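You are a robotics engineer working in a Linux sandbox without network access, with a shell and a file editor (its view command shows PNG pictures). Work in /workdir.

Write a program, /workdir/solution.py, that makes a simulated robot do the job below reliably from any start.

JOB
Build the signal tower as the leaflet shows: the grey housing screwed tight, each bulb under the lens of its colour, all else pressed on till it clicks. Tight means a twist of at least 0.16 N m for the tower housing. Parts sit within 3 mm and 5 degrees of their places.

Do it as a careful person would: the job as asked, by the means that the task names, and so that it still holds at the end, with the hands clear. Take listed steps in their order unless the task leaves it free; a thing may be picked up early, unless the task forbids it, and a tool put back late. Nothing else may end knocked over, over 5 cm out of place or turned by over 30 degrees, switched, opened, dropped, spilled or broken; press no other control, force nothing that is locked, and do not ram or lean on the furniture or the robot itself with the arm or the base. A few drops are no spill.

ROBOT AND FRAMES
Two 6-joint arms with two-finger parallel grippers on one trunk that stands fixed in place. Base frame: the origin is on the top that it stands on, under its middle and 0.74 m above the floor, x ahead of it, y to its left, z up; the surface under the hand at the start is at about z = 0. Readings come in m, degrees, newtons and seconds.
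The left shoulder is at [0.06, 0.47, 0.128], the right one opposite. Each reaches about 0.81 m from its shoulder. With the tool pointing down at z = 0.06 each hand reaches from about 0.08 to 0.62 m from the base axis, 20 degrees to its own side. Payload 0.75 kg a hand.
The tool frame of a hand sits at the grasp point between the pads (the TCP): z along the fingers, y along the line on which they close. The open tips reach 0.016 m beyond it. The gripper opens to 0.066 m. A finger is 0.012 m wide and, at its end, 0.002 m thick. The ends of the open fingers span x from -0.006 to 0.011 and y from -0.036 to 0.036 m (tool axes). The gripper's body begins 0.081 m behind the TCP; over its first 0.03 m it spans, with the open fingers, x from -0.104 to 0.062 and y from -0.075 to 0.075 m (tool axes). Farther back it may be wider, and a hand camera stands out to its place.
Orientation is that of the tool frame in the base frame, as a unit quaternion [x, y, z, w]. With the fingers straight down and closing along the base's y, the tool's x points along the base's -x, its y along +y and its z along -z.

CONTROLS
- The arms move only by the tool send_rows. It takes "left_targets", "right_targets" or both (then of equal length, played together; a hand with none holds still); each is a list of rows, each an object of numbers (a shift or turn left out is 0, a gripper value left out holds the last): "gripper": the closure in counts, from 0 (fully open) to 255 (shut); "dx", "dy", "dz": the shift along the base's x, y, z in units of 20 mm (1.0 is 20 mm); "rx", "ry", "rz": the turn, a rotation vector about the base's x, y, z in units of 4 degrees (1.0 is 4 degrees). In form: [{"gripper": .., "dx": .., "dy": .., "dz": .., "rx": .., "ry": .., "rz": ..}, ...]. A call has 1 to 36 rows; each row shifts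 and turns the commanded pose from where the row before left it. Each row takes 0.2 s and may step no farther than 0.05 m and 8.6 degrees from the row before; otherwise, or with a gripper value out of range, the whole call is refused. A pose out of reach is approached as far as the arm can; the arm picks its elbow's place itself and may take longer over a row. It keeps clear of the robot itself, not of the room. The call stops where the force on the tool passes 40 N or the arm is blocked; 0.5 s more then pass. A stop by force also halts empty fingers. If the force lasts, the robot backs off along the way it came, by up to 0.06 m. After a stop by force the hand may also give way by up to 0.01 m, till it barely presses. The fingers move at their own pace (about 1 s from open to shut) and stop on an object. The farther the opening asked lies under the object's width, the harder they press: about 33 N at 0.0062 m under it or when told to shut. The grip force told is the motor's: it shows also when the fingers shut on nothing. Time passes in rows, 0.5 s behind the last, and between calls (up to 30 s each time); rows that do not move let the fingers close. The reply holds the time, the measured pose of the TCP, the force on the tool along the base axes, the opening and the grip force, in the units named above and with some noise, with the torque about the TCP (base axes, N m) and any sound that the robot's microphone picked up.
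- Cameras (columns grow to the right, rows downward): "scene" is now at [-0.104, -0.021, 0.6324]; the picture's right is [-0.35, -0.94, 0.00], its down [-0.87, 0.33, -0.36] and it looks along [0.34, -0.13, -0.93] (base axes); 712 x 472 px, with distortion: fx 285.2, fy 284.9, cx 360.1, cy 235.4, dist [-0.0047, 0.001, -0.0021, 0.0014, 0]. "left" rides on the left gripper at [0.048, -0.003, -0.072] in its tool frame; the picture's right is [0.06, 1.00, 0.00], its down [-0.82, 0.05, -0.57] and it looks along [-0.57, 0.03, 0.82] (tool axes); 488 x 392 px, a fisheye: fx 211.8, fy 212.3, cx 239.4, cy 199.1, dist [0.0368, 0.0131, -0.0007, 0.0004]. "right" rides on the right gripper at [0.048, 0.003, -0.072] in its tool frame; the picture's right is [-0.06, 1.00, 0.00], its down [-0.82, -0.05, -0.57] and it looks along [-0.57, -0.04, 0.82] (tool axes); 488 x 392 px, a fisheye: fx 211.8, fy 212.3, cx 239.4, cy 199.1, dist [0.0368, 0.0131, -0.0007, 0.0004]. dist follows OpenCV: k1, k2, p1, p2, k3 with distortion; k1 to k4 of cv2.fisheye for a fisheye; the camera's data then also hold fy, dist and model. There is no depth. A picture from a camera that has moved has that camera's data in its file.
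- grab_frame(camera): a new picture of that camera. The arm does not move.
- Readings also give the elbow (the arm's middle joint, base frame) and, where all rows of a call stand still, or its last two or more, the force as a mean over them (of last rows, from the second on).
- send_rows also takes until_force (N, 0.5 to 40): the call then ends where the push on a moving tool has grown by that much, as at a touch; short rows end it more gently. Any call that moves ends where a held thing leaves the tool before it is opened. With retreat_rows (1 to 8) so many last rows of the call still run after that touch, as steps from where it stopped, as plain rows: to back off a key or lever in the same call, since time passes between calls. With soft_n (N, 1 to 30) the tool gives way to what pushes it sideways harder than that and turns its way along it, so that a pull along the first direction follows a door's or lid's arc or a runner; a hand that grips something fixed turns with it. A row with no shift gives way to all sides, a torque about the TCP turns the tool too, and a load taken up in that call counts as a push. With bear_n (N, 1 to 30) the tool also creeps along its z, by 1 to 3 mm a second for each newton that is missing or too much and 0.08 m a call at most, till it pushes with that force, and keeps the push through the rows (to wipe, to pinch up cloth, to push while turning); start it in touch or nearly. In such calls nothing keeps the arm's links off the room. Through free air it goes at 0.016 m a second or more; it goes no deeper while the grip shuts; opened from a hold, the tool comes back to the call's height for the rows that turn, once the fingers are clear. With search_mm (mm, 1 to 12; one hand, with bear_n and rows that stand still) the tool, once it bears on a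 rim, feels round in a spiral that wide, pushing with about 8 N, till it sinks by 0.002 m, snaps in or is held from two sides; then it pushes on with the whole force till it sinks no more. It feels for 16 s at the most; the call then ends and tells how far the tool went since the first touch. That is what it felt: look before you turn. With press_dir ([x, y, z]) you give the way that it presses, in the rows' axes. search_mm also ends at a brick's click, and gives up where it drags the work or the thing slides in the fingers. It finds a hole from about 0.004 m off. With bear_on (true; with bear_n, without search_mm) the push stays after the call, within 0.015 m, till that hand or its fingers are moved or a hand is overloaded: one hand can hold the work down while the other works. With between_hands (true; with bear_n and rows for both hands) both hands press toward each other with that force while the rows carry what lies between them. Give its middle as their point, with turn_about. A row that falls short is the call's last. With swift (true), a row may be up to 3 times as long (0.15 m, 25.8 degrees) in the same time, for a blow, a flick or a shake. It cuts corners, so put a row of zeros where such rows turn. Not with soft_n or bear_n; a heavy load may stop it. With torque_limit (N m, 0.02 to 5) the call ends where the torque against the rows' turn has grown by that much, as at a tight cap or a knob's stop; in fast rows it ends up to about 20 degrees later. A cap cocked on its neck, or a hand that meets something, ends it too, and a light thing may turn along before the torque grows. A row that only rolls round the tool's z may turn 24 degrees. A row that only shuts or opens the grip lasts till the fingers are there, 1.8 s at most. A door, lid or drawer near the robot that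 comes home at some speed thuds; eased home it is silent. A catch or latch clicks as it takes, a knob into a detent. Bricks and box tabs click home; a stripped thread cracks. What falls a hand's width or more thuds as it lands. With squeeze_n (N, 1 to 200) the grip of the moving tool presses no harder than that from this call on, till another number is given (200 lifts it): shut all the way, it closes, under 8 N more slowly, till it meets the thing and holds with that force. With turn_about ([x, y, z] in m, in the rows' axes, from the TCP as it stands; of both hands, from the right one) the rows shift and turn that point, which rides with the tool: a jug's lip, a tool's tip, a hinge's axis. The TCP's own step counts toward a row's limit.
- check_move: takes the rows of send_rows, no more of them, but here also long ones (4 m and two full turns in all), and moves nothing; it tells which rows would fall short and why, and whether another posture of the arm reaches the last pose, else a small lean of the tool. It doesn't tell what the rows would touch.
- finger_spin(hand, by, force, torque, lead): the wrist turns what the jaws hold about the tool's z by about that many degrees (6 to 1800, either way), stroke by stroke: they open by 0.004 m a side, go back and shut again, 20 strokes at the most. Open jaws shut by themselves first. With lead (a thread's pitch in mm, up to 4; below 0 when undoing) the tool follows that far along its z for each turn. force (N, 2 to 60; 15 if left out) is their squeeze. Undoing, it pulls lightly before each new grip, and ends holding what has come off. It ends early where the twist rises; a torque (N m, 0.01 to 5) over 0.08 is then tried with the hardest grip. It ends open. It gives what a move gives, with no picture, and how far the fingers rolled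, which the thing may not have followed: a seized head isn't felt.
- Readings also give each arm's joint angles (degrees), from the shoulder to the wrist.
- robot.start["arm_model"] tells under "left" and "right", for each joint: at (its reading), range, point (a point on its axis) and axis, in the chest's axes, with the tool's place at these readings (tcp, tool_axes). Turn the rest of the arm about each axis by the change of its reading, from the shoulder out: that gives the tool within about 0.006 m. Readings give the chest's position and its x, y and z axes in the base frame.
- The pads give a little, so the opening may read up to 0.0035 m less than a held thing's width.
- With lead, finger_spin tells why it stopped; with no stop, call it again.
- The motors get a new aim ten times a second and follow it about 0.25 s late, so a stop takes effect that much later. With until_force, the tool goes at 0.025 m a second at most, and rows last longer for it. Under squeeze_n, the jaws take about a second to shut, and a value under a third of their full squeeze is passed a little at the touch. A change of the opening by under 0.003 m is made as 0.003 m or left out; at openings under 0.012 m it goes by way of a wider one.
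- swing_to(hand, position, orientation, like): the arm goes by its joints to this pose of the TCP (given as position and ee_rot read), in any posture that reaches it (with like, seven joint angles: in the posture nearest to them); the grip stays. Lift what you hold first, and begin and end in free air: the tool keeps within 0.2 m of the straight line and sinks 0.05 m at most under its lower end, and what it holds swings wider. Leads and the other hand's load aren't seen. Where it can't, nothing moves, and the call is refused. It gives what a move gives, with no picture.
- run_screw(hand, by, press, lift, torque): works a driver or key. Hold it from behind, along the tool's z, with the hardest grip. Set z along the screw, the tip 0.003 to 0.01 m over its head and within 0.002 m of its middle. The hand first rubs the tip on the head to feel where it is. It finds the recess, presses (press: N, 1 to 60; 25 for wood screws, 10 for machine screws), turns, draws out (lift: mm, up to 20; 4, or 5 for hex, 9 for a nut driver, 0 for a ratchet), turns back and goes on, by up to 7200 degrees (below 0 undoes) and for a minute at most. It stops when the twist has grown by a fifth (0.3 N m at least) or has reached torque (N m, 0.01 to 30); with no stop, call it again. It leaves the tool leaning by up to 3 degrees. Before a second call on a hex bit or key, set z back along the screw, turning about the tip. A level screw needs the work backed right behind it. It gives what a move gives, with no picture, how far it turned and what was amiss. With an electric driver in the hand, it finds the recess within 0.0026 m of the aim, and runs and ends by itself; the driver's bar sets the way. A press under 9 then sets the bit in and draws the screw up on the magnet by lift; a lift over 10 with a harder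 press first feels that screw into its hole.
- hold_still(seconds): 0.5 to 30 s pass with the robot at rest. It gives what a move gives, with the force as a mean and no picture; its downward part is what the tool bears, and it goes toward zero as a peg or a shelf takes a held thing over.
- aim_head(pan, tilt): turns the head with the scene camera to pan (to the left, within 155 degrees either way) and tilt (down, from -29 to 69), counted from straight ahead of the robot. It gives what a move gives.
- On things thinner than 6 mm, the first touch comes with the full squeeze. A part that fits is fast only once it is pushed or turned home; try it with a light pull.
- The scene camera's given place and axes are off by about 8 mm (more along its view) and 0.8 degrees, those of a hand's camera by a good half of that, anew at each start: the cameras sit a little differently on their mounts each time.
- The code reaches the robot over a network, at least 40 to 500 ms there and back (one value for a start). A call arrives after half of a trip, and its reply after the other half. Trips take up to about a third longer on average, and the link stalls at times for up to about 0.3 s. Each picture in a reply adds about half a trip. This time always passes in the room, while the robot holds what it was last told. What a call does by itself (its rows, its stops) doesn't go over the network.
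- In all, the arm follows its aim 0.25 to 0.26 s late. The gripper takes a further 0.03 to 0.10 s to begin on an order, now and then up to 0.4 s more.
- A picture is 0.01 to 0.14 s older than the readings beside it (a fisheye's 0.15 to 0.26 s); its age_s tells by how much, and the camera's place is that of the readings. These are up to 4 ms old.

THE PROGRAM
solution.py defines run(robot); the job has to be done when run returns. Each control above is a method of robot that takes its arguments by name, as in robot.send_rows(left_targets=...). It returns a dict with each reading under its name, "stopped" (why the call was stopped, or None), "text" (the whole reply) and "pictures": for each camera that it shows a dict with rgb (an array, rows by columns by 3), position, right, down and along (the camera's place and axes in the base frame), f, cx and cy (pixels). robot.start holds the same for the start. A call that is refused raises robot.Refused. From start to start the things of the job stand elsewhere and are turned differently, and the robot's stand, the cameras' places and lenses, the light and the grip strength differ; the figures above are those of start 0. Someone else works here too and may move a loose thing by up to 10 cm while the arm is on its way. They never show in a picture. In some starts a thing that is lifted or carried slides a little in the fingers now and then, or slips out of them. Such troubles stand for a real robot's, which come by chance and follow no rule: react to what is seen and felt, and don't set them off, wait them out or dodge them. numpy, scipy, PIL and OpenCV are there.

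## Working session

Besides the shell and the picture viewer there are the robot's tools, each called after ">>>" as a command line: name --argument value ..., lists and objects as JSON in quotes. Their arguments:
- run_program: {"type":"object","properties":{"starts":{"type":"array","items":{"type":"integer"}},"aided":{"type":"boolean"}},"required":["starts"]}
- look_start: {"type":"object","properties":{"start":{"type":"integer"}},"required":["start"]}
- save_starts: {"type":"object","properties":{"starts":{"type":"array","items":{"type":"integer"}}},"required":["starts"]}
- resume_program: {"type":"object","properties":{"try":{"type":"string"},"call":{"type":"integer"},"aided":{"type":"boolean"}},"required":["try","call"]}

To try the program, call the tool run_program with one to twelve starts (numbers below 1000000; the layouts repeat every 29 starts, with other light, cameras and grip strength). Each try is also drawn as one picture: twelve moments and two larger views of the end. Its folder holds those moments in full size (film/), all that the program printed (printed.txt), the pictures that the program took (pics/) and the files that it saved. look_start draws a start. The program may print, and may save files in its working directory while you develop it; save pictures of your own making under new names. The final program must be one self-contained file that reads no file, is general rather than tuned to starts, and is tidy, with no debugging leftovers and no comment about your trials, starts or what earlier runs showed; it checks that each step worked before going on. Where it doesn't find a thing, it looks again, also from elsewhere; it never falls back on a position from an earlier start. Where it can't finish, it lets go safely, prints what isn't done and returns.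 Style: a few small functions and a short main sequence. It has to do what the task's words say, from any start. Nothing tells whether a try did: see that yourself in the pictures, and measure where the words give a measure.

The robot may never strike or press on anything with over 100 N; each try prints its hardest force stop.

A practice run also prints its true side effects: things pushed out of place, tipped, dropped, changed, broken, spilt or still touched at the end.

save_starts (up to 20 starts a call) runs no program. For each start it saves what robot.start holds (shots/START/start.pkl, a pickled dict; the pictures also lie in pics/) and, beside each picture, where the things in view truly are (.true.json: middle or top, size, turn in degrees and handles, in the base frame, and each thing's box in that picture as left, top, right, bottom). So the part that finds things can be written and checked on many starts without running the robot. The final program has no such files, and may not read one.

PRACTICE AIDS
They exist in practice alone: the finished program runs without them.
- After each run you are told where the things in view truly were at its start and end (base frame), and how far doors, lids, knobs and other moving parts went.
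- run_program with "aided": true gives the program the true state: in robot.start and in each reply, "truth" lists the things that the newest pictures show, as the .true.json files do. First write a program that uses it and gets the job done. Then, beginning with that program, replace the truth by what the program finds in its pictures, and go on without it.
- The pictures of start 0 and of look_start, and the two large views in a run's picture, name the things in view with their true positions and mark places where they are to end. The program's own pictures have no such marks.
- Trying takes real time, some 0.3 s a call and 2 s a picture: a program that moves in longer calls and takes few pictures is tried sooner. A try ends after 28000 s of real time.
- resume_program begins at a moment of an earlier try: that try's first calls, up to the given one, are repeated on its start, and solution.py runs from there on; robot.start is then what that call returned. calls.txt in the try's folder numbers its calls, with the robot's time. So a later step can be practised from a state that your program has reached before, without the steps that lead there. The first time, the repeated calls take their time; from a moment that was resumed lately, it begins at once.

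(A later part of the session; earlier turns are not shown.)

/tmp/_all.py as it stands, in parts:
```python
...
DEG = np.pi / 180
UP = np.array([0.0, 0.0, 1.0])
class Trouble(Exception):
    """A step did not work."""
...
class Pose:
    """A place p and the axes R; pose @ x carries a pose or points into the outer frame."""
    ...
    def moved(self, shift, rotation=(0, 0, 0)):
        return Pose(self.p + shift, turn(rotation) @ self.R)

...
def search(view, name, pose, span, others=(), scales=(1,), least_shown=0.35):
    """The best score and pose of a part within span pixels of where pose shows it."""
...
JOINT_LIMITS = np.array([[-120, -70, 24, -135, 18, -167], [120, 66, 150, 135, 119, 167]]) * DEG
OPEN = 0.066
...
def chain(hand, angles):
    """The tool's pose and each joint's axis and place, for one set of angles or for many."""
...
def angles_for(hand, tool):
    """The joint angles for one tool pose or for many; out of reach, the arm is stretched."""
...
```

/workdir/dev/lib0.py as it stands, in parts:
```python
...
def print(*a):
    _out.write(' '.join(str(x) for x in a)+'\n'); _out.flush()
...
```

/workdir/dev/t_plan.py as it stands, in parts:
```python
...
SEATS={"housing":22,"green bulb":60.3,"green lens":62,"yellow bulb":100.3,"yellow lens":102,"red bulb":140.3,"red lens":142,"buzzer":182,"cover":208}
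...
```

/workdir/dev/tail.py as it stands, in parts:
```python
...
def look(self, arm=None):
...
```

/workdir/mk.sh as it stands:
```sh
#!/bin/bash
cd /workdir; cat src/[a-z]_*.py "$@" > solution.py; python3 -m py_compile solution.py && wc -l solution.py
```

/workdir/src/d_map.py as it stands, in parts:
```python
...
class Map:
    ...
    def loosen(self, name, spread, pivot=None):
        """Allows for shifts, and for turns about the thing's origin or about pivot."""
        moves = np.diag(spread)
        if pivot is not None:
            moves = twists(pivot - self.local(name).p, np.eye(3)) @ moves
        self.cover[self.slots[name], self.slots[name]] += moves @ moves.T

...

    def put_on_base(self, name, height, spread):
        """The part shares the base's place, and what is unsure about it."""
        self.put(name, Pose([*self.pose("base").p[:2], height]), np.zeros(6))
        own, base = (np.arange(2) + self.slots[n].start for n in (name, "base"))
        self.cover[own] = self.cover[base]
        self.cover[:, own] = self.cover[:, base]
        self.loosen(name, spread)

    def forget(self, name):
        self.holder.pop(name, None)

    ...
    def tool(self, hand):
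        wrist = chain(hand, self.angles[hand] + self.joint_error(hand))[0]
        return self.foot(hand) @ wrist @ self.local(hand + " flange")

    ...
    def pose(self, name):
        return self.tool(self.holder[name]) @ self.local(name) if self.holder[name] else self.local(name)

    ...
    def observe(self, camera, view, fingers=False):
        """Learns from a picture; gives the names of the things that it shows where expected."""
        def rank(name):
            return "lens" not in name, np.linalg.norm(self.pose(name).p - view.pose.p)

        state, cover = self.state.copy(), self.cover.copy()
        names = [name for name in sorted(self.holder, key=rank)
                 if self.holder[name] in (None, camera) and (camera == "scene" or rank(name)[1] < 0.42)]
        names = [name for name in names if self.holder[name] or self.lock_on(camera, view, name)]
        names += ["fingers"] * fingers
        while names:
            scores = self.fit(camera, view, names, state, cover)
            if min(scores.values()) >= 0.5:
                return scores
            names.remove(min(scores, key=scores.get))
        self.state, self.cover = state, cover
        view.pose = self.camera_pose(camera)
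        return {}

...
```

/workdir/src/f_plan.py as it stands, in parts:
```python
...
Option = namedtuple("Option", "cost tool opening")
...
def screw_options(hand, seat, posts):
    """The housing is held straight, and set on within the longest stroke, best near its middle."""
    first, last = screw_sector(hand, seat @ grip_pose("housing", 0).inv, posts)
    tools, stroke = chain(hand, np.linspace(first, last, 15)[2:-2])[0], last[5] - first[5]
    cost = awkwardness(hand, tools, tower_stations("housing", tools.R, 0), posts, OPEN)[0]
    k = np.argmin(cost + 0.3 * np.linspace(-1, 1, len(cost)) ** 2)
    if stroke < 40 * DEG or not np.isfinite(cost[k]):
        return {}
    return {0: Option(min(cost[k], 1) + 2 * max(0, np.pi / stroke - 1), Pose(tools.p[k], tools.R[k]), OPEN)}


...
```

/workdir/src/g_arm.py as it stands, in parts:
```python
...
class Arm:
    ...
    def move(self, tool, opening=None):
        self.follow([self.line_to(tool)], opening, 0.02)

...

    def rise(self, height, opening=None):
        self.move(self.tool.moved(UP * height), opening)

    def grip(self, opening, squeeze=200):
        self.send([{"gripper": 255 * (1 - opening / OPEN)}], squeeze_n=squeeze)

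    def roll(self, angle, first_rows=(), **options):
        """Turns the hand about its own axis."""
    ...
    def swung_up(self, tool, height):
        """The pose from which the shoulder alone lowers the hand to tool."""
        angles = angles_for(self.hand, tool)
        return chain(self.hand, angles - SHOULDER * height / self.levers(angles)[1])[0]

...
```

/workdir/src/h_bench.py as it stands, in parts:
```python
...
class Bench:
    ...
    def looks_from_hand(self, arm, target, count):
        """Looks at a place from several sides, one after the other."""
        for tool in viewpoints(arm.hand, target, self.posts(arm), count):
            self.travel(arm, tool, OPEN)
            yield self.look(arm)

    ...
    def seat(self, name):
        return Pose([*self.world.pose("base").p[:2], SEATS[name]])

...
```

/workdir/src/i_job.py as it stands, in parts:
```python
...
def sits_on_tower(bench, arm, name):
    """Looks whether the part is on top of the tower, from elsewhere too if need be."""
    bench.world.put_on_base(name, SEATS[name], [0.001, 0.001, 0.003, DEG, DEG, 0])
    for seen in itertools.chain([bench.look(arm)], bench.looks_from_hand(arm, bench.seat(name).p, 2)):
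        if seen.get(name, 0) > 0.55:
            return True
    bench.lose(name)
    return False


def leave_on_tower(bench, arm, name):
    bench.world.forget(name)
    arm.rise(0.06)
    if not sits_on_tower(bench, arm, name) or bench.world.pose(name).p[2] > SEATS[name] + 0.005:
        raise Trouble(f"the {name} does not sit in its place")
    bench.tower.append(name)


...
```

```bash
cd /workdir && cat dev/tail.py dev/s.sh dev/o.sh dev/t_plan.py dev/show.py; nproc
```

```text
# ================================================================ DEV TAIL
import pickle, os, time, sys, traceback
np.set_printoptions(precision=1, suppress=True, linewidth=200)
_out = None
def say(*a):
    global _out
    _out = _out or open('out.txt', 'w')
    print(*a, file=_out, flush=True)
def tname(n): return 'tower ' + n if n in ('housing', 'buzzer', 'cover') else n
def freeze(o):
    if isinstance(o, Pose): return ('__P', o.p.copy(), o.R.copy())
    if isinstance(o, Leaflet): return ('__L', *o)
    if isinstance(o, Plan): return ('__N', *map(freeze, o))
    if isinstance(o, dict): return {k: freeze(v) for k, v in o.items() if k not in ('robot', 'view', 'world', 'arms', 'pictures')}
    if isinstance(o, np.ndarray): return o.copy()
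    if isinstance(o, list): return [freeze(x) for x in o]
    if type(o) is tuple: return ('__T', *map(freeze, o))
    return o
def thaw(o):
    if isinstance(o, tuple) and o and isinstance(o[0], str):
        if o[0] == '__P': return Pose(*o[1:])
        if o[0] == '__T': return tuple(map(thaw, o[1:]))
        if o[0] == '__L': return Leaflet(*o[1:])
        if o[0] == '__N': return Plan(*map(thaw, o[1:]))
    if isinstance(o, dict): return {k: thaw(v) for k, v in o.items()}
    if isinstance(o, list): return [thaw(x) for x in o]
    return o
class Spy:
    def __init__(s, robot):
        s.r, s.start, s.Refused, s.n, s.t, s.truth = robot, robot.start, robot.Refused, 0, 0, {}
    def __getattr__(s, name):
        def call(**kw):
            r = getattr(s.r, name)(**kw); s.n += 1; s.t = r.get('time_s', s.t); s.last = r
            if r.get('truth'):
                tr = r['truth']; tr = tr['things'] if isinstance(tr, dict) else tr
                s.truth = {t['name']: t for t in tr}
            extra = [l[:90] for l in r['text'].splitlines() if any(w in l.lower() for w in ('sound', 'click', 'thud', 'crack', 'heard', 'micro', 'felt', 'search', 'first touch'))]
            if name == 'send_rows':
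                h = 'left' if 'left_targets' in kw else 'right'
                opt = {k: v for k, v in kw.items() if 'targets' not in k and v != 200}
                say(f"  #{s.n} t{s.t:.0f} {h[0]} {len(kw[h + '_targets'])}r {sys._getframe(3).f_code.co_name}<{sys._getframe(5).f_code.co_name}", opt or '', 'F', np.array(r[h + '_wrist_force']), 'Tz %.2f' % r[h + '_torque'][2], 'w %.1f' % (r[h + '_gripper_width'] * 1e3), (r['stopped'] or '')[:110], *extra)
            elif extra: say('  #', s.n, name, *extra)
            return r
        return call
def state_of(b):
    return dict(bench=freeze(vars(b)), world=freeze(vars(b.world)), arms={h: freeze(vars(a)) for h, a in b.arms.items()}, n=b.robot.n)
def checkpoint(b, tag, **more):
    pickle.dump(dict(state_of(b), more=freeze(more)), open(f'ck_{tag}.pkl'.replace(' ', '_'), 'wb'))
    say(f'== checkpoint {tag} call {b.robot.n} t {b.robot.t:.0f} real {time.time() - _t0:.0f}')
def restore(robot, path):
    d = thaw(pickle.load(open(path, 'rb')))
    b = Bench.__new__(Bench); vars(b).update(d['bench']); b.robot = robot; robot.n = d['n']
    b.world = Map.__new__(Map); vars(b.world).update(d['world']); b.arms = {}
    for h, v in d['arms'].items():
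        a = b.arms[h] = Arm.__new__(Arm); vars(a).update(v); a.robot, a.world = robot, b.world
    for a in b.arms.values(): a.heard = []
    return b, d['more']
_look = Bench.look
def look(self, arm=None):
    before = state_of(self); c0 = time.process_time()
    seen = _look(self, arm); w = self.world; cam = arm.hand if arm else 'scene'
    pickle.dump(dict(before, camera=cam, picture=self.robot.last['pictures'][cam], after=freeze(vars(w)), truth=self.robot.truth), open(f'look_{self.robot.n:03d}.pkl', 'wb'))
    def short(n): return ''.join(x[0] for x in n.split()) if ' ' in n else n[:3]
    def err(n):
        t = self.robot.truth.get(tname(n))
        if not t or n not in w.holder or not (w.holder[n] or n == FOCUS[0] or n == self.tower[-1]): return ''
        p = w.pose(n); return str((middle_of(n, p) - t['centre']) * 1e3) + 'tilt %.1f/%.1f' % (np.arccos(min(1, p.axis[2])) / DEG, t.get('tilt', -1))
    say(f"  #{self.robot.n} LOOK {cam} {time.process_time() - c0:.1f}s", *(f'{short(n)}:{s:.2f}{err(n)}' for n, s in seen.items()),
        *(f'| held {short(n)} {(w.local(n) @ (UP * GRIP_HEIGHTS[kind_of(n)])) * 1e3} sl {np.arctan2(w.local(n).axis[0], -w.local(n).axis[2]) / DEG:.1f} y {w.local(n).axis[1] / DEG:.1f} slip {np.linalg.norm(thaw(before)["world"]["rest"][n].p + thaw(before)["world"]["state"][w.slots[n]][:3] - w.local(n).p) * 1e3:.1f}' for n in (self.held_by(arm) if arm else [])))
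    return seen
Bench.look = look
MOVES = []
_send = Arm.send
def send(self, rows, **k):
    q0, cmd = self.world.angles[self.hand].copy(), angles_for(self.hand, self.command)
    r = _send(self, rows, **k)
    MOVES.append(dict(n=self.robot.n, who=sys._getframe(1).f_code.co_name, hand=self.hand, q0=q0, cmd=cmd, q=self.world.angles[self.hand].copy(), err=self.world.joint_error(self.hand), F=self.reading('wrist_force'), T=self.reading('torque'), stopped=r, rows=len(rows), w=self.opening, pulse=getattr(self, '_pulse', None)))
    self._pulse = None
    pickle.dump(MOVES, open('moves.pkl', 'wb'))
    return r
Arm.send = send
_along = Arm.aims_along
def aims_along(self, paths, stride):
    aims, way = _along(self, paths, stride); self._pulse = (self.world.reading_for(self.hand, chain(self.hand, aims[-1])[0]), way, self.world.reading_for(self.hand, chain(self.hand, paths[-1][-1])[0]))
    return aims, way
Arm.aims_along = aims_along
_follow = Arm.follow
def follow(self, paths, *a, **k):
    try: _follow(self, paths, *a, **k)
    finally:
        g = paths[-1][-1]; m = chain(self.hand, g)[0].step_to(self.tool)
        say('      miss', m[:3] * 1e3, 'dq', np.round((self.angles - g) / DEG * 100).astype(int), 'q', np.round(g / DEG).astype(int), 'sync', SYNC.pop() if SYNC else '')
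Arm.follow = follow
_plan = Bench.plan
def plan(self, name, failed):
    FOCUS[0] = name; c0 = time.process_time(); p = _plan(self, name, failed)
    say(f'PLAN {name} at', self.world.pose(name).p * 1e3, p.hand, p.slant, 'cost %.1f' % p.cost, p.stage and p.stage.p * 1e3, f'{time.process_time() - c0:.1f}s'); return p
Bench.plan = plan
FOCUS = [None]; _t0 = time.time()
def show_map(b):
    for h in b.arms: say(h, 'joint err', b.world.joint_error(h) / DEG, 'mount', b.world.state[b.world.slots[h]][:3] * 1e3, 'foot', b.world.state[b.world.slots[h + ' foot']] * 1e3, 'flange', b.world.state[b.world.slots[h + ' flange']][:3] * 1e3)
    say('base', b.world.pose('base').p * 1e3, 'leaflet', b.leaflet and b.leaflet.middle * 1e3)

SYNC = []
_learn = Arm.learn_lag
def learn_lag(self, *a):
    c = self.command; _learn(self, *a); d = c.step_to(self.command)
    if np.linalg.norm(d[:3]) > 0.0007 or np.linalg.norm(d[3:]) > 0.3 * DEG: SYNC.append(np.r_[d[:3] * 1e3, d[3:] / DEG])
Arm.learn_lag = learn_lag
SEATED = [None]
_line_up = line_up
def line_up(bench, name, plan, *a, **k):
    SEATED[0] = bench, name, plan; return _line_up(bench, name, plan, *a, **k)
def where(arm):
    if not SEATED[0] or SEATED[0][1] not in SEATED[0][0].held_by(arm): return str(arm.tool @ GRIP * 1e3)
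    b, name, plan = SEATED[0]
    if name not in b.held_by(arm): return ''
    p = b.world.pose(name); return f'{(p.p - b.seat(name).p) * 1e3} tilt {p.axis[:2] / DEG}'
_press, _nudge = Arm.press, Arm.nudge
def press(self, force, depth=0.0):
    if depth > 0 and SEATED[0] and SEATED[0][0].held_by(self): checkpoint(SEATED[0][0], SEATED[0][1] + ' over', plan=SEATED[0][2])
    q = self.angles; r = _press(self, force, depth); say('      at', where(self), 'press', force, 'dq', np.round((self.angles - q) / DEG * 100).astype(int)); return r
def nudge(self, point, target):
    q = self.angles; m = jacobian(self.hand, q, point)[:3, 1]; e = target - point; e = e - m * e[2] / m[2]
    r = _nudge(self, point, target); say('      nudge miss was', -e[:2] * 1e3, 'dq', np.round((self.angles - q) / DEG * 100).astype(int) if r else 'none'); return r
Arm.press, Arm.nudge = press, nudge
_add = add_part
def add_part(bench, name):
    checkpoint(bench, name); _add(bench, name)
_print = print
def print(*a, **k):
    _print(*a, **k)
    if not k: say('PRINT', *a)
_run = run
def resume(robot, path, name):
    b, more = restore(Spy(robot), path); names = list(SEATS)
    try:
        for n in names[names.index(name):]: add_part(b, n)
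        press_on_top(b); check_tower(b); print('built')
    except Trouble as e: print('Stopped', e)
    clear_hands(b)
def run(robot):
    try: _run(Spy(robot))
    except Exception: say(traceback.format_exc()); raise
    say('END real %.0f' % (time.time() - _t0))
#!/bin/bash
/workdir/dev/o.sh $1 | awk '/nudge miss/{sub(/ *nudge miss was /,"");sub(/ dq.*/,"");printf "%s",$0;n=1;next} / at .*press/{if(n){print "";n=0}; sub(/ *at /,"");sub(/ dq.*/,"");gsub(/  +/," ");printf "  %s;",$0;p=1;next} /PLAN|PRINT|heard|END|Error|Traceback|force|block/{if(/heard/&&!/force/){sub(/.*heard/,"HEARD");printf " %s",$0;next}; if(p||n)print "";p=0;n=0;print substr($0,1,170)}'
#!/bin/bash
sed -E 's/stopped in row [0-9]+ \(\w+ hand\): //; s/, .press_dir.: \[0, 0, -1\]//' $(ls -d /workdir/runs/${1}*|tail -1)/out.txt
import sys; sys.path.insert(0,'dev'); from load import *
import numpy as np,time,os
g=load('[a-f]_*.py'); globals().update(g)
ORDER=["green lens","yellow lens","red lens","housing","buzzer","cover","base","green bulb","yellow bulb","red bulb"]
def tname(n): return 'tower '+n if n in('housing','buzzer','cover') else n
def layout(s):
    st=pickle.load(open(f'shots/{s}/start.pkl','rb')); m=Map(st); v=m.view('scene',st['pictures']['scene']); T={}
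    for c in ('left','right','scene'): T.update({t['name']:t for t in json.load(open(f'shots/{s}/pics/000_{c}.true.json'))['things']})
    L=find_leaflet(v); found=[]
    for n in ORDER:
        sc,p=hunt(v,n,found,L)
        if sc>0.6: found.append((n,p))
    F=dict(found); off=np.median([T[tname(n)]['centre'][:2]-middle_of(n,p)[:2] for n,p in found if tname(n) in T],axis=0)
    P={'base':standing(F['base'].p[:2]+off)}
    for n in ORDER:
        if tname(n) in T:
            t=T[tname(n)]
            P[n]=lying(n,t['centre'],bearing(F[n].axis) if n in F else 0) if is_bulb(n) else standing(t['centre'])
    t=T.get('signal tower leaflet'); fixed=robot_posts()+[[b[0]+off[0],b[1]+off[1],*b[2:]] for b in find_block(v)[0]]
    if t:
        a=(t['yaw']+90)*DEG; back=np.array([np.cos(a),np.sin(a)]); fixed+=leaflet_posts(Leaflet(np.array(t['centre'][:2])-back*0.096,np.array([-back[1],back[0]]),back,0.21))
    return {n:(p.p,p.R) for n,p in P.items()},fixed
if not os.path.exists('dev/layouts.pkl'): pickle.dump([layout(s) for s in range(29)],open('dev/layouts.pkl','wb'))
LAY=pickle.load(open('dev/layouts.pkl','rb'))
SEATS={"housing":22,"green bulb":60.3,"green lens":62,"yellow bulb":100.3,"yellow lens":102,"red bulb":140.3,"red lens":142,"buzzer":182,"cover":208}
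PARK=np.array([0,-25,110,0,95,0])*DEG
for s in eval(sys.argv[1]):
    P,fixed=LAY[s]; P={n:Pose(*v) for n,v in P.items()}; tower=['base']; out=[]; t0=time.time()
    P['base']=P['base'].moved(np.array(eval(os.environ.get('OFF','[0,0,0]')))*MM)
    for n,z in SEATS.items():
        seat=Pose([*P['base'].p[:2],z*MM])
        for k in range(3):
            if n not in P: out.append(n+' ?'); break
            posts=np.array(fixed+[part_post(a,p) for a,p in P.items() if a!=n]); off=np.array(fixed+[part_post(a,p) for a,p in P.items() if a!=n and a not in tower])
            pl=plan_move(n,P[n],seat,{h:posts for h in SHOULDERS},{h:off for h in SHOULDERS},{h:PARK for h in SHOULDERS},{})
            if not np.isfinite(pl.cost): out.append('**%s FAIL**'%n); break
            out.append('%s%d%s%s%s'%(pl.hand[0],pl.slant,'T'*int(pl.opening<opening_for(n)),'(%.0f)'%pl.cost if pl.cost>3.2 and not pl.stage else '','>' if pl.stage else ''))
            if not pl.stage: break
            P[n]=pl.stage
        P[n]=seat; tower.append(n)
    print(s,np.round(P['base'].p[:2],2),' '.join(out).replace('> ','>'),'%.0fs'%(time.time()-t0))
import sys; sys.path.insert(0,'/workdir/dev'); from load import *; from mont import mont
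import numpy as np,cv2
src=''.join(open(f).read() for f in sorted(glob.glob('/workdir/src/[a-z]_*.py')))+open('/workdir/dev/tail.py').read()
open('/tmp/_all.py','w').write(src); exec(compile(src,'/tmp/_all.py','exec'))
np.set_printoptions(precision=2)
class R0: n=0
def get(run,k):
    path=glob.glob(f'/workdir/runs/{run}*')[0]+f'/look_{k:03d}.pkl'; d=pickle.load(open(path,'rb')); d['more']={}
    pickle.dump(d,open('/tmp/_d.pkl','wb')); b,_=restore(R0(),'/tmp/_d.pkl'); cam=d['camera']
    op=b.arms[cam].opening if cam!='scene' else OPEN
    v=b.world.view(cam,d['picture'],op) if 'left foot' in b.world.slots else None
    return b,v,cam,d
def pic(run,k,focus=None,size=420,redo=True):
    b,v,cam,d=get(run,k); w=b.world
    if redo: print(k,{n:round(float(s),2) for n,s in w.observe(cam,v).items()})
    E=[w.edges_of(cam,v,n) for n in (focus or w.holder) if n in w.holder]; E=[e for e in E if len(e.points)]
    im=draw(v,E,size=size) if focus and E else draw(v,E,sc=size/392)
    cv2.putText(im,str(k),(3,14),0,0.5,(0,255,255),1); return im
if __name__=='__main__':
    a=sys.argv; focus=a[3].split(',') if len(a)>3 and a[3] else None
    mont([pic(a[1],k,focus,int(a[5]) if len(a)>5 else 420) for k in eval(a[2])],int(a[4]) if len(a)>4 else 3)
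2
```

```bash
cd /workdir && for r in 039_start2056 039_start2035; do echo == $r; dev/o.sh $r | grep -n -E "PLAN|PRINT|miss.*q \[" | awk '/PLAN housing/{c++} c>=1' | cut -c1-170 | awk 'NR<=14 || /PLAN|PRINT/' | head -30; done; python3 dev/t_plan.py "range(29)"
```

```text
== 039_start2056
34:PLAN housing at [ 176.2 -330.6   -0. ] right 0 cost 2.8 None 0.0s
36:      miss [-0.   1.4  2.4] dq [ 29   6 -52  -1  47  15] q [ 50 -31 140   0  71   5] sync 
39:      miss [-0.8 -0.2 -0.3] dq [20  0  7 -4  6 49] q [ 51 -26 146   0  60   6] sync 
42:      miss [ 1.2  0.2 -0.4] dq [-33  16  -2   9 -27 -44] q [ 51 -22 150   0  52   6] sync 
44:      miss [-0.3 -0.3 -0.6] dq [ -8  11   7  10  -5 -30] q [ 51 -22 150   0  52   6] sync 
48:      miss [ 0.1  0.4 -0.1] dq [  4   9  -4   2  -6 -23] q [ 50 -31 140   0  71   5] sync 
51:      miss [-0.3  0.7 -2.6] dq [ 11  46 -34 -18  10   5] q [ 79  44  43   0  93 113] sync 
53:      miss [-0.3 -0.3 -1.4] dq [  9 -10  46 -19 -37  -1] q [ 79  44  48   0  88 113] sync 
56:      miss [0.4 0.4 5.6] dq [ -3 -27 -56  -3  37 -22] q [ 84  53  30   0  97 118] sync 
58:      miss [-0.2 -0.8 -0.6] dq [ 2  1 10 -1 14 -1] q [ 84  52  36   0  92 118] sync 
61:      nudge miss was [-0.4 -0.6] dq [  0   5 -14   0   9   0]
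70:      miss [-0.2 -0.5  1.5] dq [ -1 -71 107   7 -71  -8] q [  84   52   37    0   91 -165] sync [ 0.2  0.3  0.7  0.1 -0.1 -0. ]
75:      miss [-0.5  0.9 -1.2] dq [  0  44 -62  17  24  -8] q [  84   52   37    0   90 -165] sync 
80:      miss [ 0.5  0.1 -1.4] dq [ -2   6  14  -8 -22   1] q [  84   52   38    0   90 -165] sync 
99:PRINT Mishap: the right arm fell short.
131:PRINT Mishap: the housing is nowhere to be seen.
163:PRINT Mishap: the housing is nowhere to be seen.
195:PRINT Mishap: the housing is nowhere to be seen.
227:PRINT Mishap: the housing is nowhere to be seen.
259:PRINT Mishap: the housing is nowhere to be seen.
291:PRINT Mishap: the housing is nowhere to be seen.
323:PRINT Mishap: the housing is nowhere to be seen.
355:PRINT Mishap: the housing is nowhere to be seen.
387:PRINT Mishap: the housing is nowhere to be seen.
419:PRINT Mishap: the housing is nowhere to be seen.
451:PRINT Mishap: the housing is nowhere to be seen.
452:PRINT Not finished: the housing could not be fitted. Parts still to be fitted: housing, green bulb, green lens, yellow bulb, yellow lens, red bulb, red lens, buzzer, 
== 039_start2035
34:PLAN housing at [ 298.7 -204.7   -0. ] right 0 cost 1.2 None 0.0s
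36:      miss [1.3 0.4 1.1] dq [ -1   3 -26 -20   5 -12] q [ 48   4 108   0  69   3] sync 
39:      miss [-0.6 -0.5 -0.3] dq [  9   0   5 -15  11   7] q [ 48   8 112   0  60   3] sync 
42:      miss [-0.4  0.1  0.3] dq [ -6 -11   8  25  -4 -28] q [ 48  11 115   0  55   3] sync 
46:      miss [ 0.9  0.1 -0.1] dq [  1  16 -18 -18   7  19] q [ 48   4 108   0  69   3] sync 
49:      miss [ 1.   0.4 -5.5] dq [ -5  29  52 -13 -64  10] q [  84   46   40    0   94 -113] sync 
51:      miss [ 0.7 -0.1 -4.2] dq [ -2  20  43 -13 -46  -2] q [  84   46   45    0   89 -113] sync 
54:      miss [-2.3 -0.7 -7.5] dq [ 21   7 132   0 -70   8] q [  79   57   23    0  100 -118] sync 
56:      miss [0.1 0.5 3. ] dq [  1   0 -58  -3  36 -18] q [  79   55   31    0   94 -118] sync 
58:      miss [-1.   0.1  5.6] dq [ -2 -20 -68  33  67   7] q [  79   55   31    0   94 -118] sync 
60:      miss [0.4 0.1 1.6] dq [ -1  -4 -23  -8  16   4] q [  79   55   31    0   94 -118] sync 
63:      nudge miss was [ 0.9 -0.4] dq [13 -7 -3 -7 -5  1]
72:      miss [-0.7  0.4  1.8] dq [  3 -44  50  14 -40 -13] q [  79   55   33    0   93 -165] sync 
77:      miss [-0.4 -0.2  2.2] dq [  1 -26   9   6   9   2] q [  79   55   33    0   92 -165] sync 
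98:PRINT Mishap: the right arm fell short.
130:PRINT Mishap: the housing is nowhere to be seen.
162:PRINT Mishap: the housing is nowhere to be seen.
194:PRINT Mishap: the housing is nowhere to be seen.
226:PRINT Mishap: the housing is nowhere to be seen.
258:PRINT Mishap: the housing is nowhere to be seen.
264:PLAN housing at [541.2 671.5  -0. ] left 0 cost 0.1 None 0.0s
268:PRINT Mishap: the housing is not where it was.
300:PRINT Mishap: the housing is nowhere to be seen.
332:PRINT Mishap: the housing is nowhere to be seen.
364:PRINT Mishap: the housing is nowhere to be seen.
396:PRINT Mishap: the housing is nowhere to be seen.
428:PRINT Mishap: the housing is nowhere to be seen.
429:PRINT Not finished: the housing could not be fitted. Parts still to be fitted: housing, green bulb, green lens, yellow bulb, yellow lens, red bulb, red lens, buzzer, 
0 [ 0.17 -0.05] r0 l-58 r30 l-52 l-15 l-58 r-15 l30 r-15 1s
1 [0.27 0.  ] r0 l90>l58 r-15 l58 l-15 l58 r15 l30 r-30 1s
2 [0.12 0.1 ] l0 l70>l58 l0 r58 l-15 l110>l58 l-15 l15 r30 1s
3 [ 0.27 -0.  ] l0 l-70>l-58 r-15 l58 r-15 l-58 r-30 l15 l-30 0s
4 [0.22 0.05] l0 l-45(4) l0 l58 l0 l58 l-15 l15 r30 1s
5 [0.17 0.1 ] l-45>l0 l58 l0 l58 l-15 l-52 l-15 l0 l-30 1s
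6 [0.22 0.15] l0 l70>l58 r45 l58 l0 l58 l-15 l0 l0 1s
7 [0.27 0.  ] r0 l-58 r-15 l-58 l15 l110>r58 l-30 l15 r30 1s
8 [ 0.07 -0.05] r0 l58 r0 r110>r-52 l30 l58 r-15 l-30 r-15 1s
9 [ 0.22 -0.05] r0 r58 r0 r58 l15 l110>l-52 r-15 r0 r-15 1s
10 [ 0.27 -0.  ] r-15>r0 r58 r-15 r58 l-15 l-52 l15 r-30 r30 0s
11 [0.22 0.05] l0 l-70>r58 r-15 l-110>r58 l0 l90>l58 l15 l-15 r-30 1s
12 [0.17 0.05] r0 l90>l58 r-15 l-58(5) l0 l-58 l-15 l30 r30 1s
13 [0.22 0.15] l0 l58 r45 l58 l-15 l58 l-15 l0 r-45 1s
14 [0.17 0.1 ] l0 l58 l-30 l-45T(6) l0 l-52 l0 l15 r30 1s
15 [0.12 0.05] l0 l-128>r-52 r15 l-58 r-15 l90>l58 l-15 l15 r-30 2s
16 [ 0.17 -0.  ] l0 l-90>l-58 r-15 l-58 r-15 l58 r-15 l15 l-15 1s
17 [0.22 0.05] r0 r-90>l52 r-15 l-52 l0 l-58 l0 l0 r30 1s
18 [0.22 0.15] l0 l58 r45 r128>l52 l15 l90>l58 l-15 l0 l0 1s
19 [0.27 0.1 ] l0 l58 r-30 l-52 l0 l-58 l-30 l15 l-45 0s
20 [ 0.17 -0.1 ] r0 l-52 r-15 l90>l-52 l30 r110>l52 r-15 r-15 r15 1s
21 [0.17 0.01] r0 l-58 r0 l-58 l-15 l-52 r-15 l-15 r-15 1s
22 [0.17 0.15] l0 l58 l-30 l58 l15 l110>r-52 l-15 l0 l0 1s
23 [0.27 0.1 ] l0 l-90>l58 l15 l-58 l0 l58 r-45 l0 l-45 1s
24 [0.27 0.1 ] r0>l0 l-52 r30 l90>r-52 l-15 l58 l0 l-15 l-15 1s
25 [0.17 0.1 ] r0>l0 l-58 l0 l58(3) l0 l58 l0 l0 l-30 1s
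26 [0.12 0.1 ] r0T l52 r-30 l58(4) l0 l-52 l-15 l15 r30 1s
27 [0.12 0.05] r0 l-45 r-15 l58 l0 r58 l0 l15 r-30 1s
28 [0.27 0.1 ] r0>l0 l58 r30 l110>r-52 l30 l90>l58 l0 l-15 r-45 1s
```

```bash
cd /workdir && cp -r src /tmp/src_before_fix && python3 - <<'E'
import re
def sub(f,a,b):
    s=open(f).read(); assert s.count(a)==1,(f,a,s.count(a)); open(f,'w').write(s.replace(a,b))
sub('src/g_arm.py','''    def rise(self, height, opening=None):
        self.move(self.tool.moved(UP * height), opening)
''','''    def rise(self, height, opening=None):
        """Lifts the hand straight up, or by the shoulder alone where the arm is too short for that."""
        above = self.tool.moved(UP * height)
        if angles_for(self.hand, above)[2] < JOINT_LIMITS[0, 2]:
            above = self.swung_up(self.tool, height)
        self.move(above, opening)
''')
sub('src/f_plan.py','''    return {0: Option(min(cost[k], 1) + 2 * max(0, np.pi / stroke - 1), Pose(tools.p[k], tools.R[k]), OPEN)}
''','''    short_strokes, stretched = max(0, np.pi / stroke - 1), max(0, 1 - first[2] / (55 * DEG))
    return {0: Option(min(cost[k], 1) + 2 * short_strokes + 12 * stretched, Pose(tools.p[k], tools.R[k]), OPEN)}
''')
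sub('src/d_map.py','''    def put_on_base(self, name, height, spread):''','''    def put_on_base(self, name, height):''')
sub('src/d_map.py','''        self.cover[:, own] = self.cover[:, base]
        self.loosen(name, spread)
''','''        self.cover[:, own] = self.cover[:, base]
        self.loosen(name, [0.001, 0.001, 0.003, DEG, DEG, 0])
''')
sub('src/i_job.py','''    bench.world.put_on_base(name, SEATS[name], [0.001, 0.001, 0.003, DEG, DEG, 0])
    for seen in itertools.chain([bench.look(arm)], bench.looks_from_hand(arm, bench.seat(name).p, 2)):''','''    bench.world.put_on_base(name, SEATS[name])
    for seen in itertools.chain([bench.look(arm)], bench.looks_from_hand(arm, bench.seat(name).p, 3)):''')
sub('src/i_job.py','''    bench.world.forget(name)
    arm.rise(0.06)
    if not sits_on_tower(bench, arm, name) or bench.world.pose(name).p[2] > SEATS[name] + 0.005:
        raise Trouble(f"the {name} does not sit in its place")
    bench.tower.append(name)
''','''    """A part that was felt to go home counts as fitted, unless it then shows otherwise."""
    bench.world.put_on_base(name, SEATS[name])
    bench.tower.append(name)
    arm.rise(0.06)
    if not sits_on_tower(bench, arm, name) or bench.world.pose(name).p[2] > SEATS[name] + 0.005:
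        bench.tower.remove(name)
        raise Trouble(f"the {name} does not sit in its place")
''')
E
python3 dev/t_plan.py "range(29)" | cut -c1-60; ./mk.sh dev/tail.py
for r in runs/039*; do echo == $r; grep -E "PRINT" $r/out.txt | uniq -c | head -8 | cut -c1-150; done
```

```text
0 [ 0.17 -0.05] r0 l-58 r30 l-52 l-15 l-58 r-15 l30 r-15 1s
1 [0.27 0.  ] r0 l90>l58 r-15 l58 l-15 l58 r15 l30 r-30 1s
2 [0.12 0.1 ] l0 l70>l58 l0 r58 l-15 l110>l58 l-15 l15 r30 1
3 [ 0.27 -0.  ] l0 l-70>l-58 r-15 l58 r-15 l-58 r-30 l15 l-3
4 [0.22 0.05] l0 l-45(4) l0 l58 l0 l58 l-15 l15 r30 1s
5 [0.17 0.1 ] l-45>l0 l58 l0 l58 l-15 l-52 l-15 l0 l-30 1s
6 [0.22 0.15] l0 l70>l58 r45 l58 l0 l58 l-15 l0 l0 1s
7 [0.27 0.  ] r0 l-58 r-15 l-58 l15 l110>r58 l-30 l15 r30 1s
8 [ 0.07 -0.05] r0 l58 r0 r110>r-52 l30 l58 r-15 l-30 r-15 1
9 [ 0.22 -0.05] r0 r58 r0 r58 l15 l110>l-52 r-15 r0 r-15 1s
10 [ 0.27 -0.  ] r-15>r0 r58 r-15 r58 l-15 l-52 l15 r-30 r30
11 [0.22 0.05] l0 l-70>r58 r-15 l-110>r58 l0 l90>l58 l15 l-1
12 [0.17 0.05] r0 l90>l58 r-15 l-58(5) l0 l-58 l-15 l30 r30 
13 [0.22 0.15] l0 l58 r45 l58 l-15 l58 l-15 l0 r-45 0s
14 [0.17 0.1 ] l0 l58 l-30 l-45T(6) l0 l-52 l0 l15 r30 1s
15 [0.12 0.05] l0 l-128>r-52 r15 l-58 r-15 l90>l58 l-15 l15 
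16 [ 0.17 -0.  ] l0 l-90>l-58 r-15 l-58 r-15 l58 r-15 l15 l-
17 [0.22 0.05] r0 r-90>l52 r-15 l-52 l0 l-58 l0 l0 r30 1s
18 [0.22 0.15] l0 l58 r45 r128>l52 l15 l90>l58 l-15 l0 l0 1s
19 [0.27 0.1 ] l0 l58 r-30 l-52 l0 l-58 l-30 l15 l-45 0s
20 [ 0.17 -0.1 ] r0 l-52 r-15 l90>l-52 l30 r110>l52 r-15 r-1
21 [0.17 0.01] r0 l-58 r0 l-58 l-15 l-52 r-15 l-15 r-15 0s
22 [0.17 0.15] l0 l58 l-30 l58 l15 l110>r-52 l-15 l0 l0 1s
23 [0.27 0.1 ] l0 l-90>l58 l15 l-58 l0 l58 r-45 l0 l-45 0s
24 [0.27 0.1 ] r0>l0 l-52 r30 l90>r-52 l-15 l58 l0 l-15 l-15
25 [0.17 0.1 ] r0>l0 l-58 l0 l58(3) l0 l58 l0 l0 l-30 1s
26 [0.12 0.1 ] r-52>l0 l52 r-30 l58(4) l0 l-52 l-15 l15 r30 
27 [0.12 0.05] r0 l-45 r-15 l58 l0 r58 l0 l15 r-30 0s
28 [0.27 0.1 ] r0>l0 l58 r30 l110>r-52 l30 l90>l58 l0 l-15 r
2005 solution.py
== runs/039_start2030
      2 PRINT Mishap: the cover is not in the fingers as it should be.
      1 PRINT The signal tower is built.
== runs/039_start2035
      1 PRINT Mishap: the right arm fell short.
      5 PRINT Mishap: the housing is nowhere to be seen.
      1 PRINT Mishap: the housing is not where it was.
      5 PRINT Mishap: the housing is nowhere to be seen.
      1 PRINT Not finished: the housing could not be fitted. Parts still to be fitted: housing, green bulb, green lens, yellow bulb, yellow lens, red 
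== runs/039_start2036
      1 PRINT The signal tower is built.
== runs/039_start2037
      1 PRINT Mishap: the green bulb is not where it was.
      1 PRINT The signal tower is built.
== runs/039_start2040
      1 PRINT Mishap: the green bulb is not where it was.
      1 PRINT The signal tower is built.
== runs/039_start2041
      1 PRINT Mishap: stopped in row 6 (left hand): the held thing left the tool; the commanded pose is now the measured one.
      1 PRINT Mishap: the yellow bulb is not where it was.
      1 PRINT The signal tower is built.
== runs/039_start2042
      1 PRINT Mishap: the yellow bulb is not where it was.
      1 PRINT The signal tower is built.
== runs/039_start2043
      1 PRINT The signal tower is built.
== runs/039_start2044
      1 PRINT The signal tower is built.
== runs/039_start2047
      1 PRINT The signal tower is built.
== runs/039_start2049
      1 PRINT Mishap: stopped in row 5 (left hand): the held thing left the tool; the commanded pose is now the measured one.
      1 PRINT Mishap: the housing is not where it was.
      1 PRINT The signal tower is built.
== runs/039_start2056
      1 PRINT Mishap: the right arm fell short.
     11 PRINT Mishap: the housing is nowhere to be seen.
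      1 PRINT Not finished: the housing could not be fitted. Parts still to be fitted: housing, green bulb, green lens, yellow bulb, yellow lens, red 
```

```bash
cd /workdir && dev/o.sh 039_start2030 | awk '/PLAN cover/{c=1} c' | grep -E "LOOK|PLAN|PRINT|grip|fetch" | cut -c1-220 | head -50
```

```text
PLAN cover at [300.2  -5.1  -0. ] right -15 cost 0.2 None 0.1s
  #268 LOOK right 0.1s cov:0.99[-2.  -2.7 -0.7]tilt 0.0/0.0 fin:0.97
  #270 LOOK right 0.1s cov:0.89[-1.9 -2.9 -0.7]tilt 0.0/0.0 fin:1.00
  #275 LOOK right 0.1s cov:0.87[-2.  -2.8 -0.7]tilt 0.0/0.0 fin:1.00
  #276 t482 r 1r grip<carry_out  F [ 2.1  2.9 -0.1] Tz 0.04 w 48.5 
  #278 LOOK right 0.6s cov:0.54[-1.7 -2.8 -0.6]tilt 0.3/0.0 | held cov [ 3.5 -0.1 11.9] sl -15.1 y 0.0 slip 0.2
  #281 LOOK right 0.6s buz:1.00[-1.5 -1.9 -0.5]tilt 0.2/0.0 | held cov [ 3.5 -0.1 11.9] sl -15.1 y 0.0 slip 0.0
PRINT Mishap: the cover is not in the fingers as it should be.
  #282 t494 r 1r grip<add_part  F [2.1 7.9 3.7] Tz 0.02 w 48.5 
  #284 LOOK right 0.5s cov:0.56[-1.9 -2.1 -0.6]tilt 0.0/0.0 | held cov [ 3.4 -0.1 12.1] sl -15.1 y 0.0 slip 0.1
  #286 LOOK right 0.6s cov:0.76[-1.5 -2.4 -0.9]tilt 0.2/0.0 | held cov [ 3.4 -0.1 12.2] sl -15.2 y 0.0 slip 0.1
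  #288 t505 r 1r grip<back_off  F [-1.7 -1.2  0.2] Tz -0.04 w 65.5 
  #290 LOOK right 0.1s cov:0.99[-1.8 -3.1 -0.7]tilt 0.0/0.0
  #291 LOOK scene 0.2s rl:0.94 yl:0.99 gl:0.85 buz:0.97[-1.6 -2.3 -0.4]tilt 0.2/0.0 hou:0.95 bas:0.93 cov:1.00[-1.9 -3.1 -0.7]tilt 0.0/0.0
PLAN cover at [301.1  -4.1  -0. ] right 0 cost 0.2 None 0.1s
  #293 LOOK right 0.1s cov:0.98[-1.9 -2.7 -0.7]tilt 0.0/0.0
  #295 LOOK right 0.1s cov:0.80[-1.9 -3.1 -0.7]tilt 0.0/0.0
  #297 LOOK right 0.1s cov:0.79[-2.  -3.1 -0.7]tilt 0.0/0.0
  #298 t517 r 1r grip<carry_out  F [2.5 4.3 0. ] Tz -0.04 w 48.8 
  #300 LOOK right 0.5s cov:0.61[-1.2 -3.1 -1.3]tilt 0.1/0.0 | held cov [ 4.7 -0.1 11.5] sl -0.2 y 0.0 slip 1.0
  #303 LOOK right 0.6s buz:1.00[-1.6 -2.3 -0.3]tilt 0.2/0.0 | held cov [ 4.7 -0.1 11.5] sl -0.2 y 0.0 slip 0.0
PRINT Mishap: the cover is not in the fingers as it should be.
  #304 t530 r 1r grip<add_part  F [-0.1  0.4 -2.6] Tz -0.03 w 48.8 
  #306 LOOK right 0.5s cov:0.63[-1.7 -3.2 -0.9]tilt 0.3/0.0 | held cov [ 4.7 -0.1 11.6] sl -0.3 y 0.0 slip 0.0
  #308 LOOK right 0.6s cov:0.76[-1.8 -2.2 -0.5]tilt 0.2/0.0 | held cov [ 4.7 -0.1 11.6] sl -0.3 y 0.0 slip 0.0
  #310 t544 r 1r grip<back_off  F [-3.  -6.3 -2.2] Tz 0.00 w 65.9 
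  #312 LOOK right 0.1s cov:0.91[-1.6 -3.2 -0.7]tilt 0.0/0.0 fin:0.99
  #313 LOOK scene 0.2s rl:0.96 yl:0.98 gl:0.85 buz:0.99[-1.7 -2.3 -0.3]tilt 0.2/0.0 hou:0.94 bas:0.93 cov:1.00[-1.7 -3.2 -0.7]tilt 0.0/0.0
PLAN cover at [301.3  -4.2  -0. ] right -30 cost 0.6 None 0.1s
  #315 LOOK right 0.1s cov:0.97[-1.9 -4.  -0.7]tilt 0.0/0.0 fin:0.86
  #317 LOOK right 0.1s cov:0.99[-2.2 -4.  -0.7]tilt 0.0/0.0 fin:0.94
  #319 LOOK right 0.1s cov:0.92[-2.1 -3.9 -0.7]tilt 0.0/0.0 fin:0.98
  #320 t557 r 1r grip<carry_out  F [ 0.2 -0.5 -0.3] Tz 0.03 w 48.8 
  #322 LOOK right 0.5s cov:0.69[-1.6 -2.9 -0.3]tilt 0.4/0.0 hou:1.00 | held cov [ 2.9 -0.1 12.3] sl -30.2 y -0.1 slip 0.4
  #325 LOOK right 0.6s cov:0.70[-1.8 -2.  -0.3]tilt 0.3/0.0 buz:0.98[-1.8 -2.3 -0.2]tilt 0.3/0.0 | held cov [ 2.9 -0.1 12.5] sl -30.2 y -0.1 slip 0.1
  #328 LOOK right 0.7s rl:0.81 yl:0.81 gl:0.84 cov:0.78[-1.9 -2.1 -0.7]tilt 1.0/1.0 buz:0.97[-1.9 -2.3 -0.2]tilt 0.3/0.0 | held cov [ 2.9 -0.1 12.5] sl -30.2 y -0.1 slip 0.1
  #334 t581 r 1r grip<carry_out  F [-0.5  0.2  0. ] Tz -0.01 w 65.9  heard: snap
  #336 LOOK right 0.2s rl:0.79 yl:0.83 gl:0.89 cov:0.92[-2.  -2.3 -1.2]tilt 0.1/0.0 buz:0.96[-1.9 -2.3 -0.2]tilt 0.2/0.0 fin:0.69
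  #338 LOOK right 0.2s rl:0.71 yl:0.81 cov:0.95[-2.  -2.3 -1.2]tilt 0.1/0.0 buz:0.90 bas:0.87
  #347 LOOK scene 0.2s rl:0.97 yl:0.99 gl:0.87 cov:1.00[-2.  -2.3 -1.2]tilt 0.1/0.0 buz:0.96 hou:0.95 bas:0.94
PRINT The signal tower is built.
```

```bash
cd /workdir && python3 dev/show.py 039_start2030 "[278,281,300,303,322,325]" "" 3 392
```

```text
278 {'cover': 0.54}
281 {'buzzer': 1.0}
300 {'cover': 0.61}
303 {'buzzer': 1.0}
322 {'cover': 0.69, 'housing': 1.0}
325 {'cover': 0.7, 'buzzer': 0.98}
```

View /workdir/v/a.png

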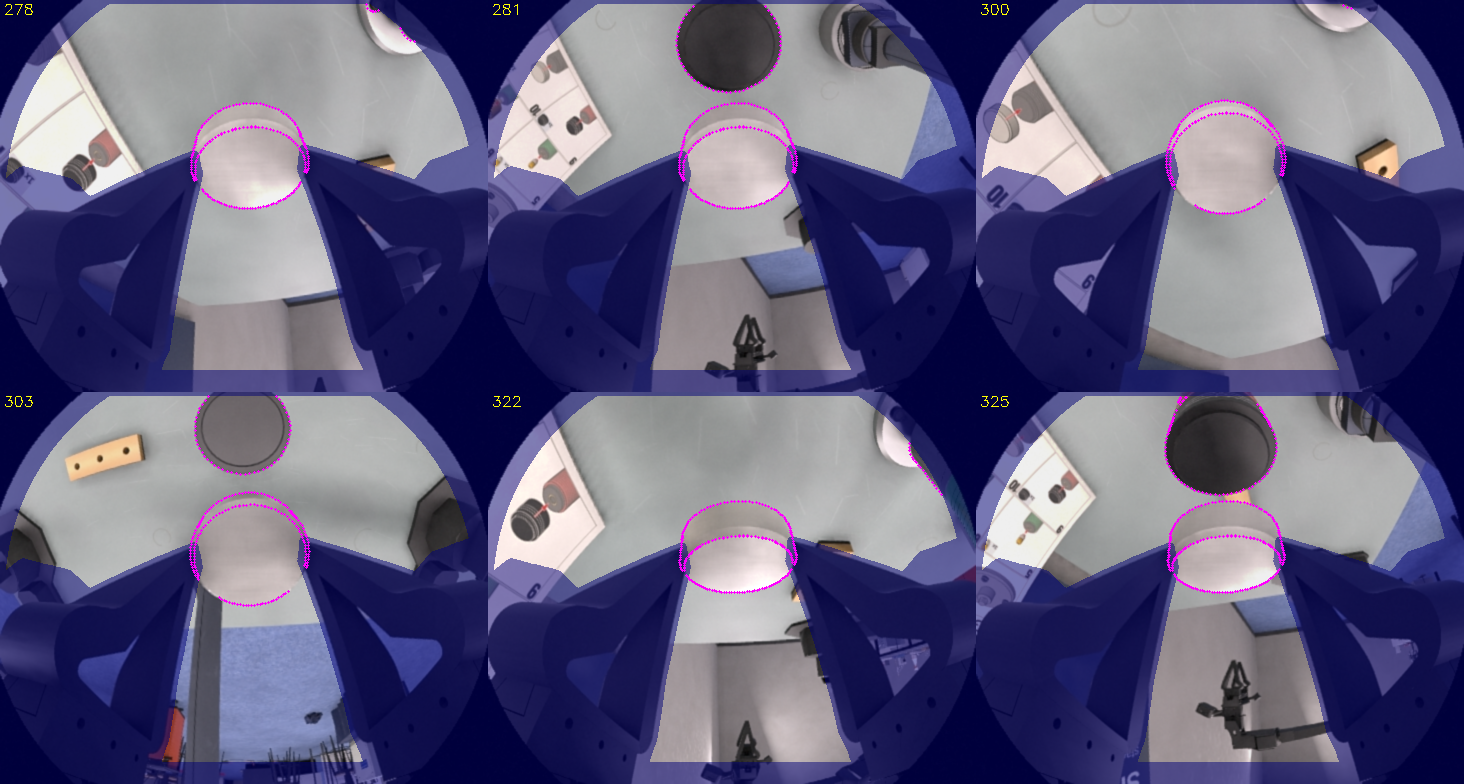

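```bash
cd /workdir && python3 - <<'E'
import glob,re,collections,numpy as np
D=collections.defaultdict(list)
for f in glob.glob('runs/03[29]*/out.txt'):
    for l in open(f):
        m=re.search(r'\| held (\w+) .* slip ([\d.]+)',l)
        if m and 'LOOK' in l:
            s=re.search(' '+m[1]+r':([\d.]+)',l); D[m[1] if m[1] in('cov','hou','buz') else m[1][1]].append(float(s[1]) if s else 0)
for k,v in D.items(): print(k,len(v),np.sort(v)[:12],np.median(v))
E
```

```text
hou 90 [0.81 0.82 0.82 0.83 0.84 0.85 0.85 0.86 0.87 0.88 0.88 0.88] 0.94
b 149 [0.75 0.76 0.77 0.79 0.8  0.8  0.81 0.81 0.81 0.81 0.81 0.81] 0.9
l 118 [0.88 0.91 0.91 0.93 0.93 0.94 0.94 0.95 0.95 0.95 0.95 0.95] 0.99
buz 39 [0.78 0.89 0.9  0.9  0.91 0.91 0.91 0.92 0.92 0.92 0.93 0.93] 0.95
cov 44 [0.   0.   0.54 0.56 0.61 0.61 0.62 0.63 0.63 0.64 0.64 0.64] 0.715
```

```bash
cd /workdir && python3 - <<'E'
def sub(f,a,b):
    s=open(f).read(); assert s.count(a)==1,(f,a,s.count(a)); open(f,'w').write(s.replace(a,b))
sub('src/d_map.py','''        state, cover = self.state.copy(), self.cover.copy()
        names = [name for name in sorted''','''        def surplus(name):
            faint = name == "cover" and self.holder[name]
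            return scores[name] - (0.3 if faint else 0.5)

        state, cover = self.state.copy(), self.cover.copy()
        names = [name for name in sorted''')
sub('src/d_map.py','''            if min(scores.values()) >= 0.5:
                return scores
            names.remove(min(scores, key=scores.get))
''','''            if min(map(surplus, names)) >= 0:
                return scores
            names.remove(min(names, key=surplus))
''')
E
python3 dev/show.py 039_start2030 "[281,303]" "" 3 392; ./mk.sh dev/tail.py
```

```text
281 {'cover': 0.47, 'buzzer': 1.0}
303 {'cover': 0.39, 'buzzer': 1.0}
2009 solution.py
```

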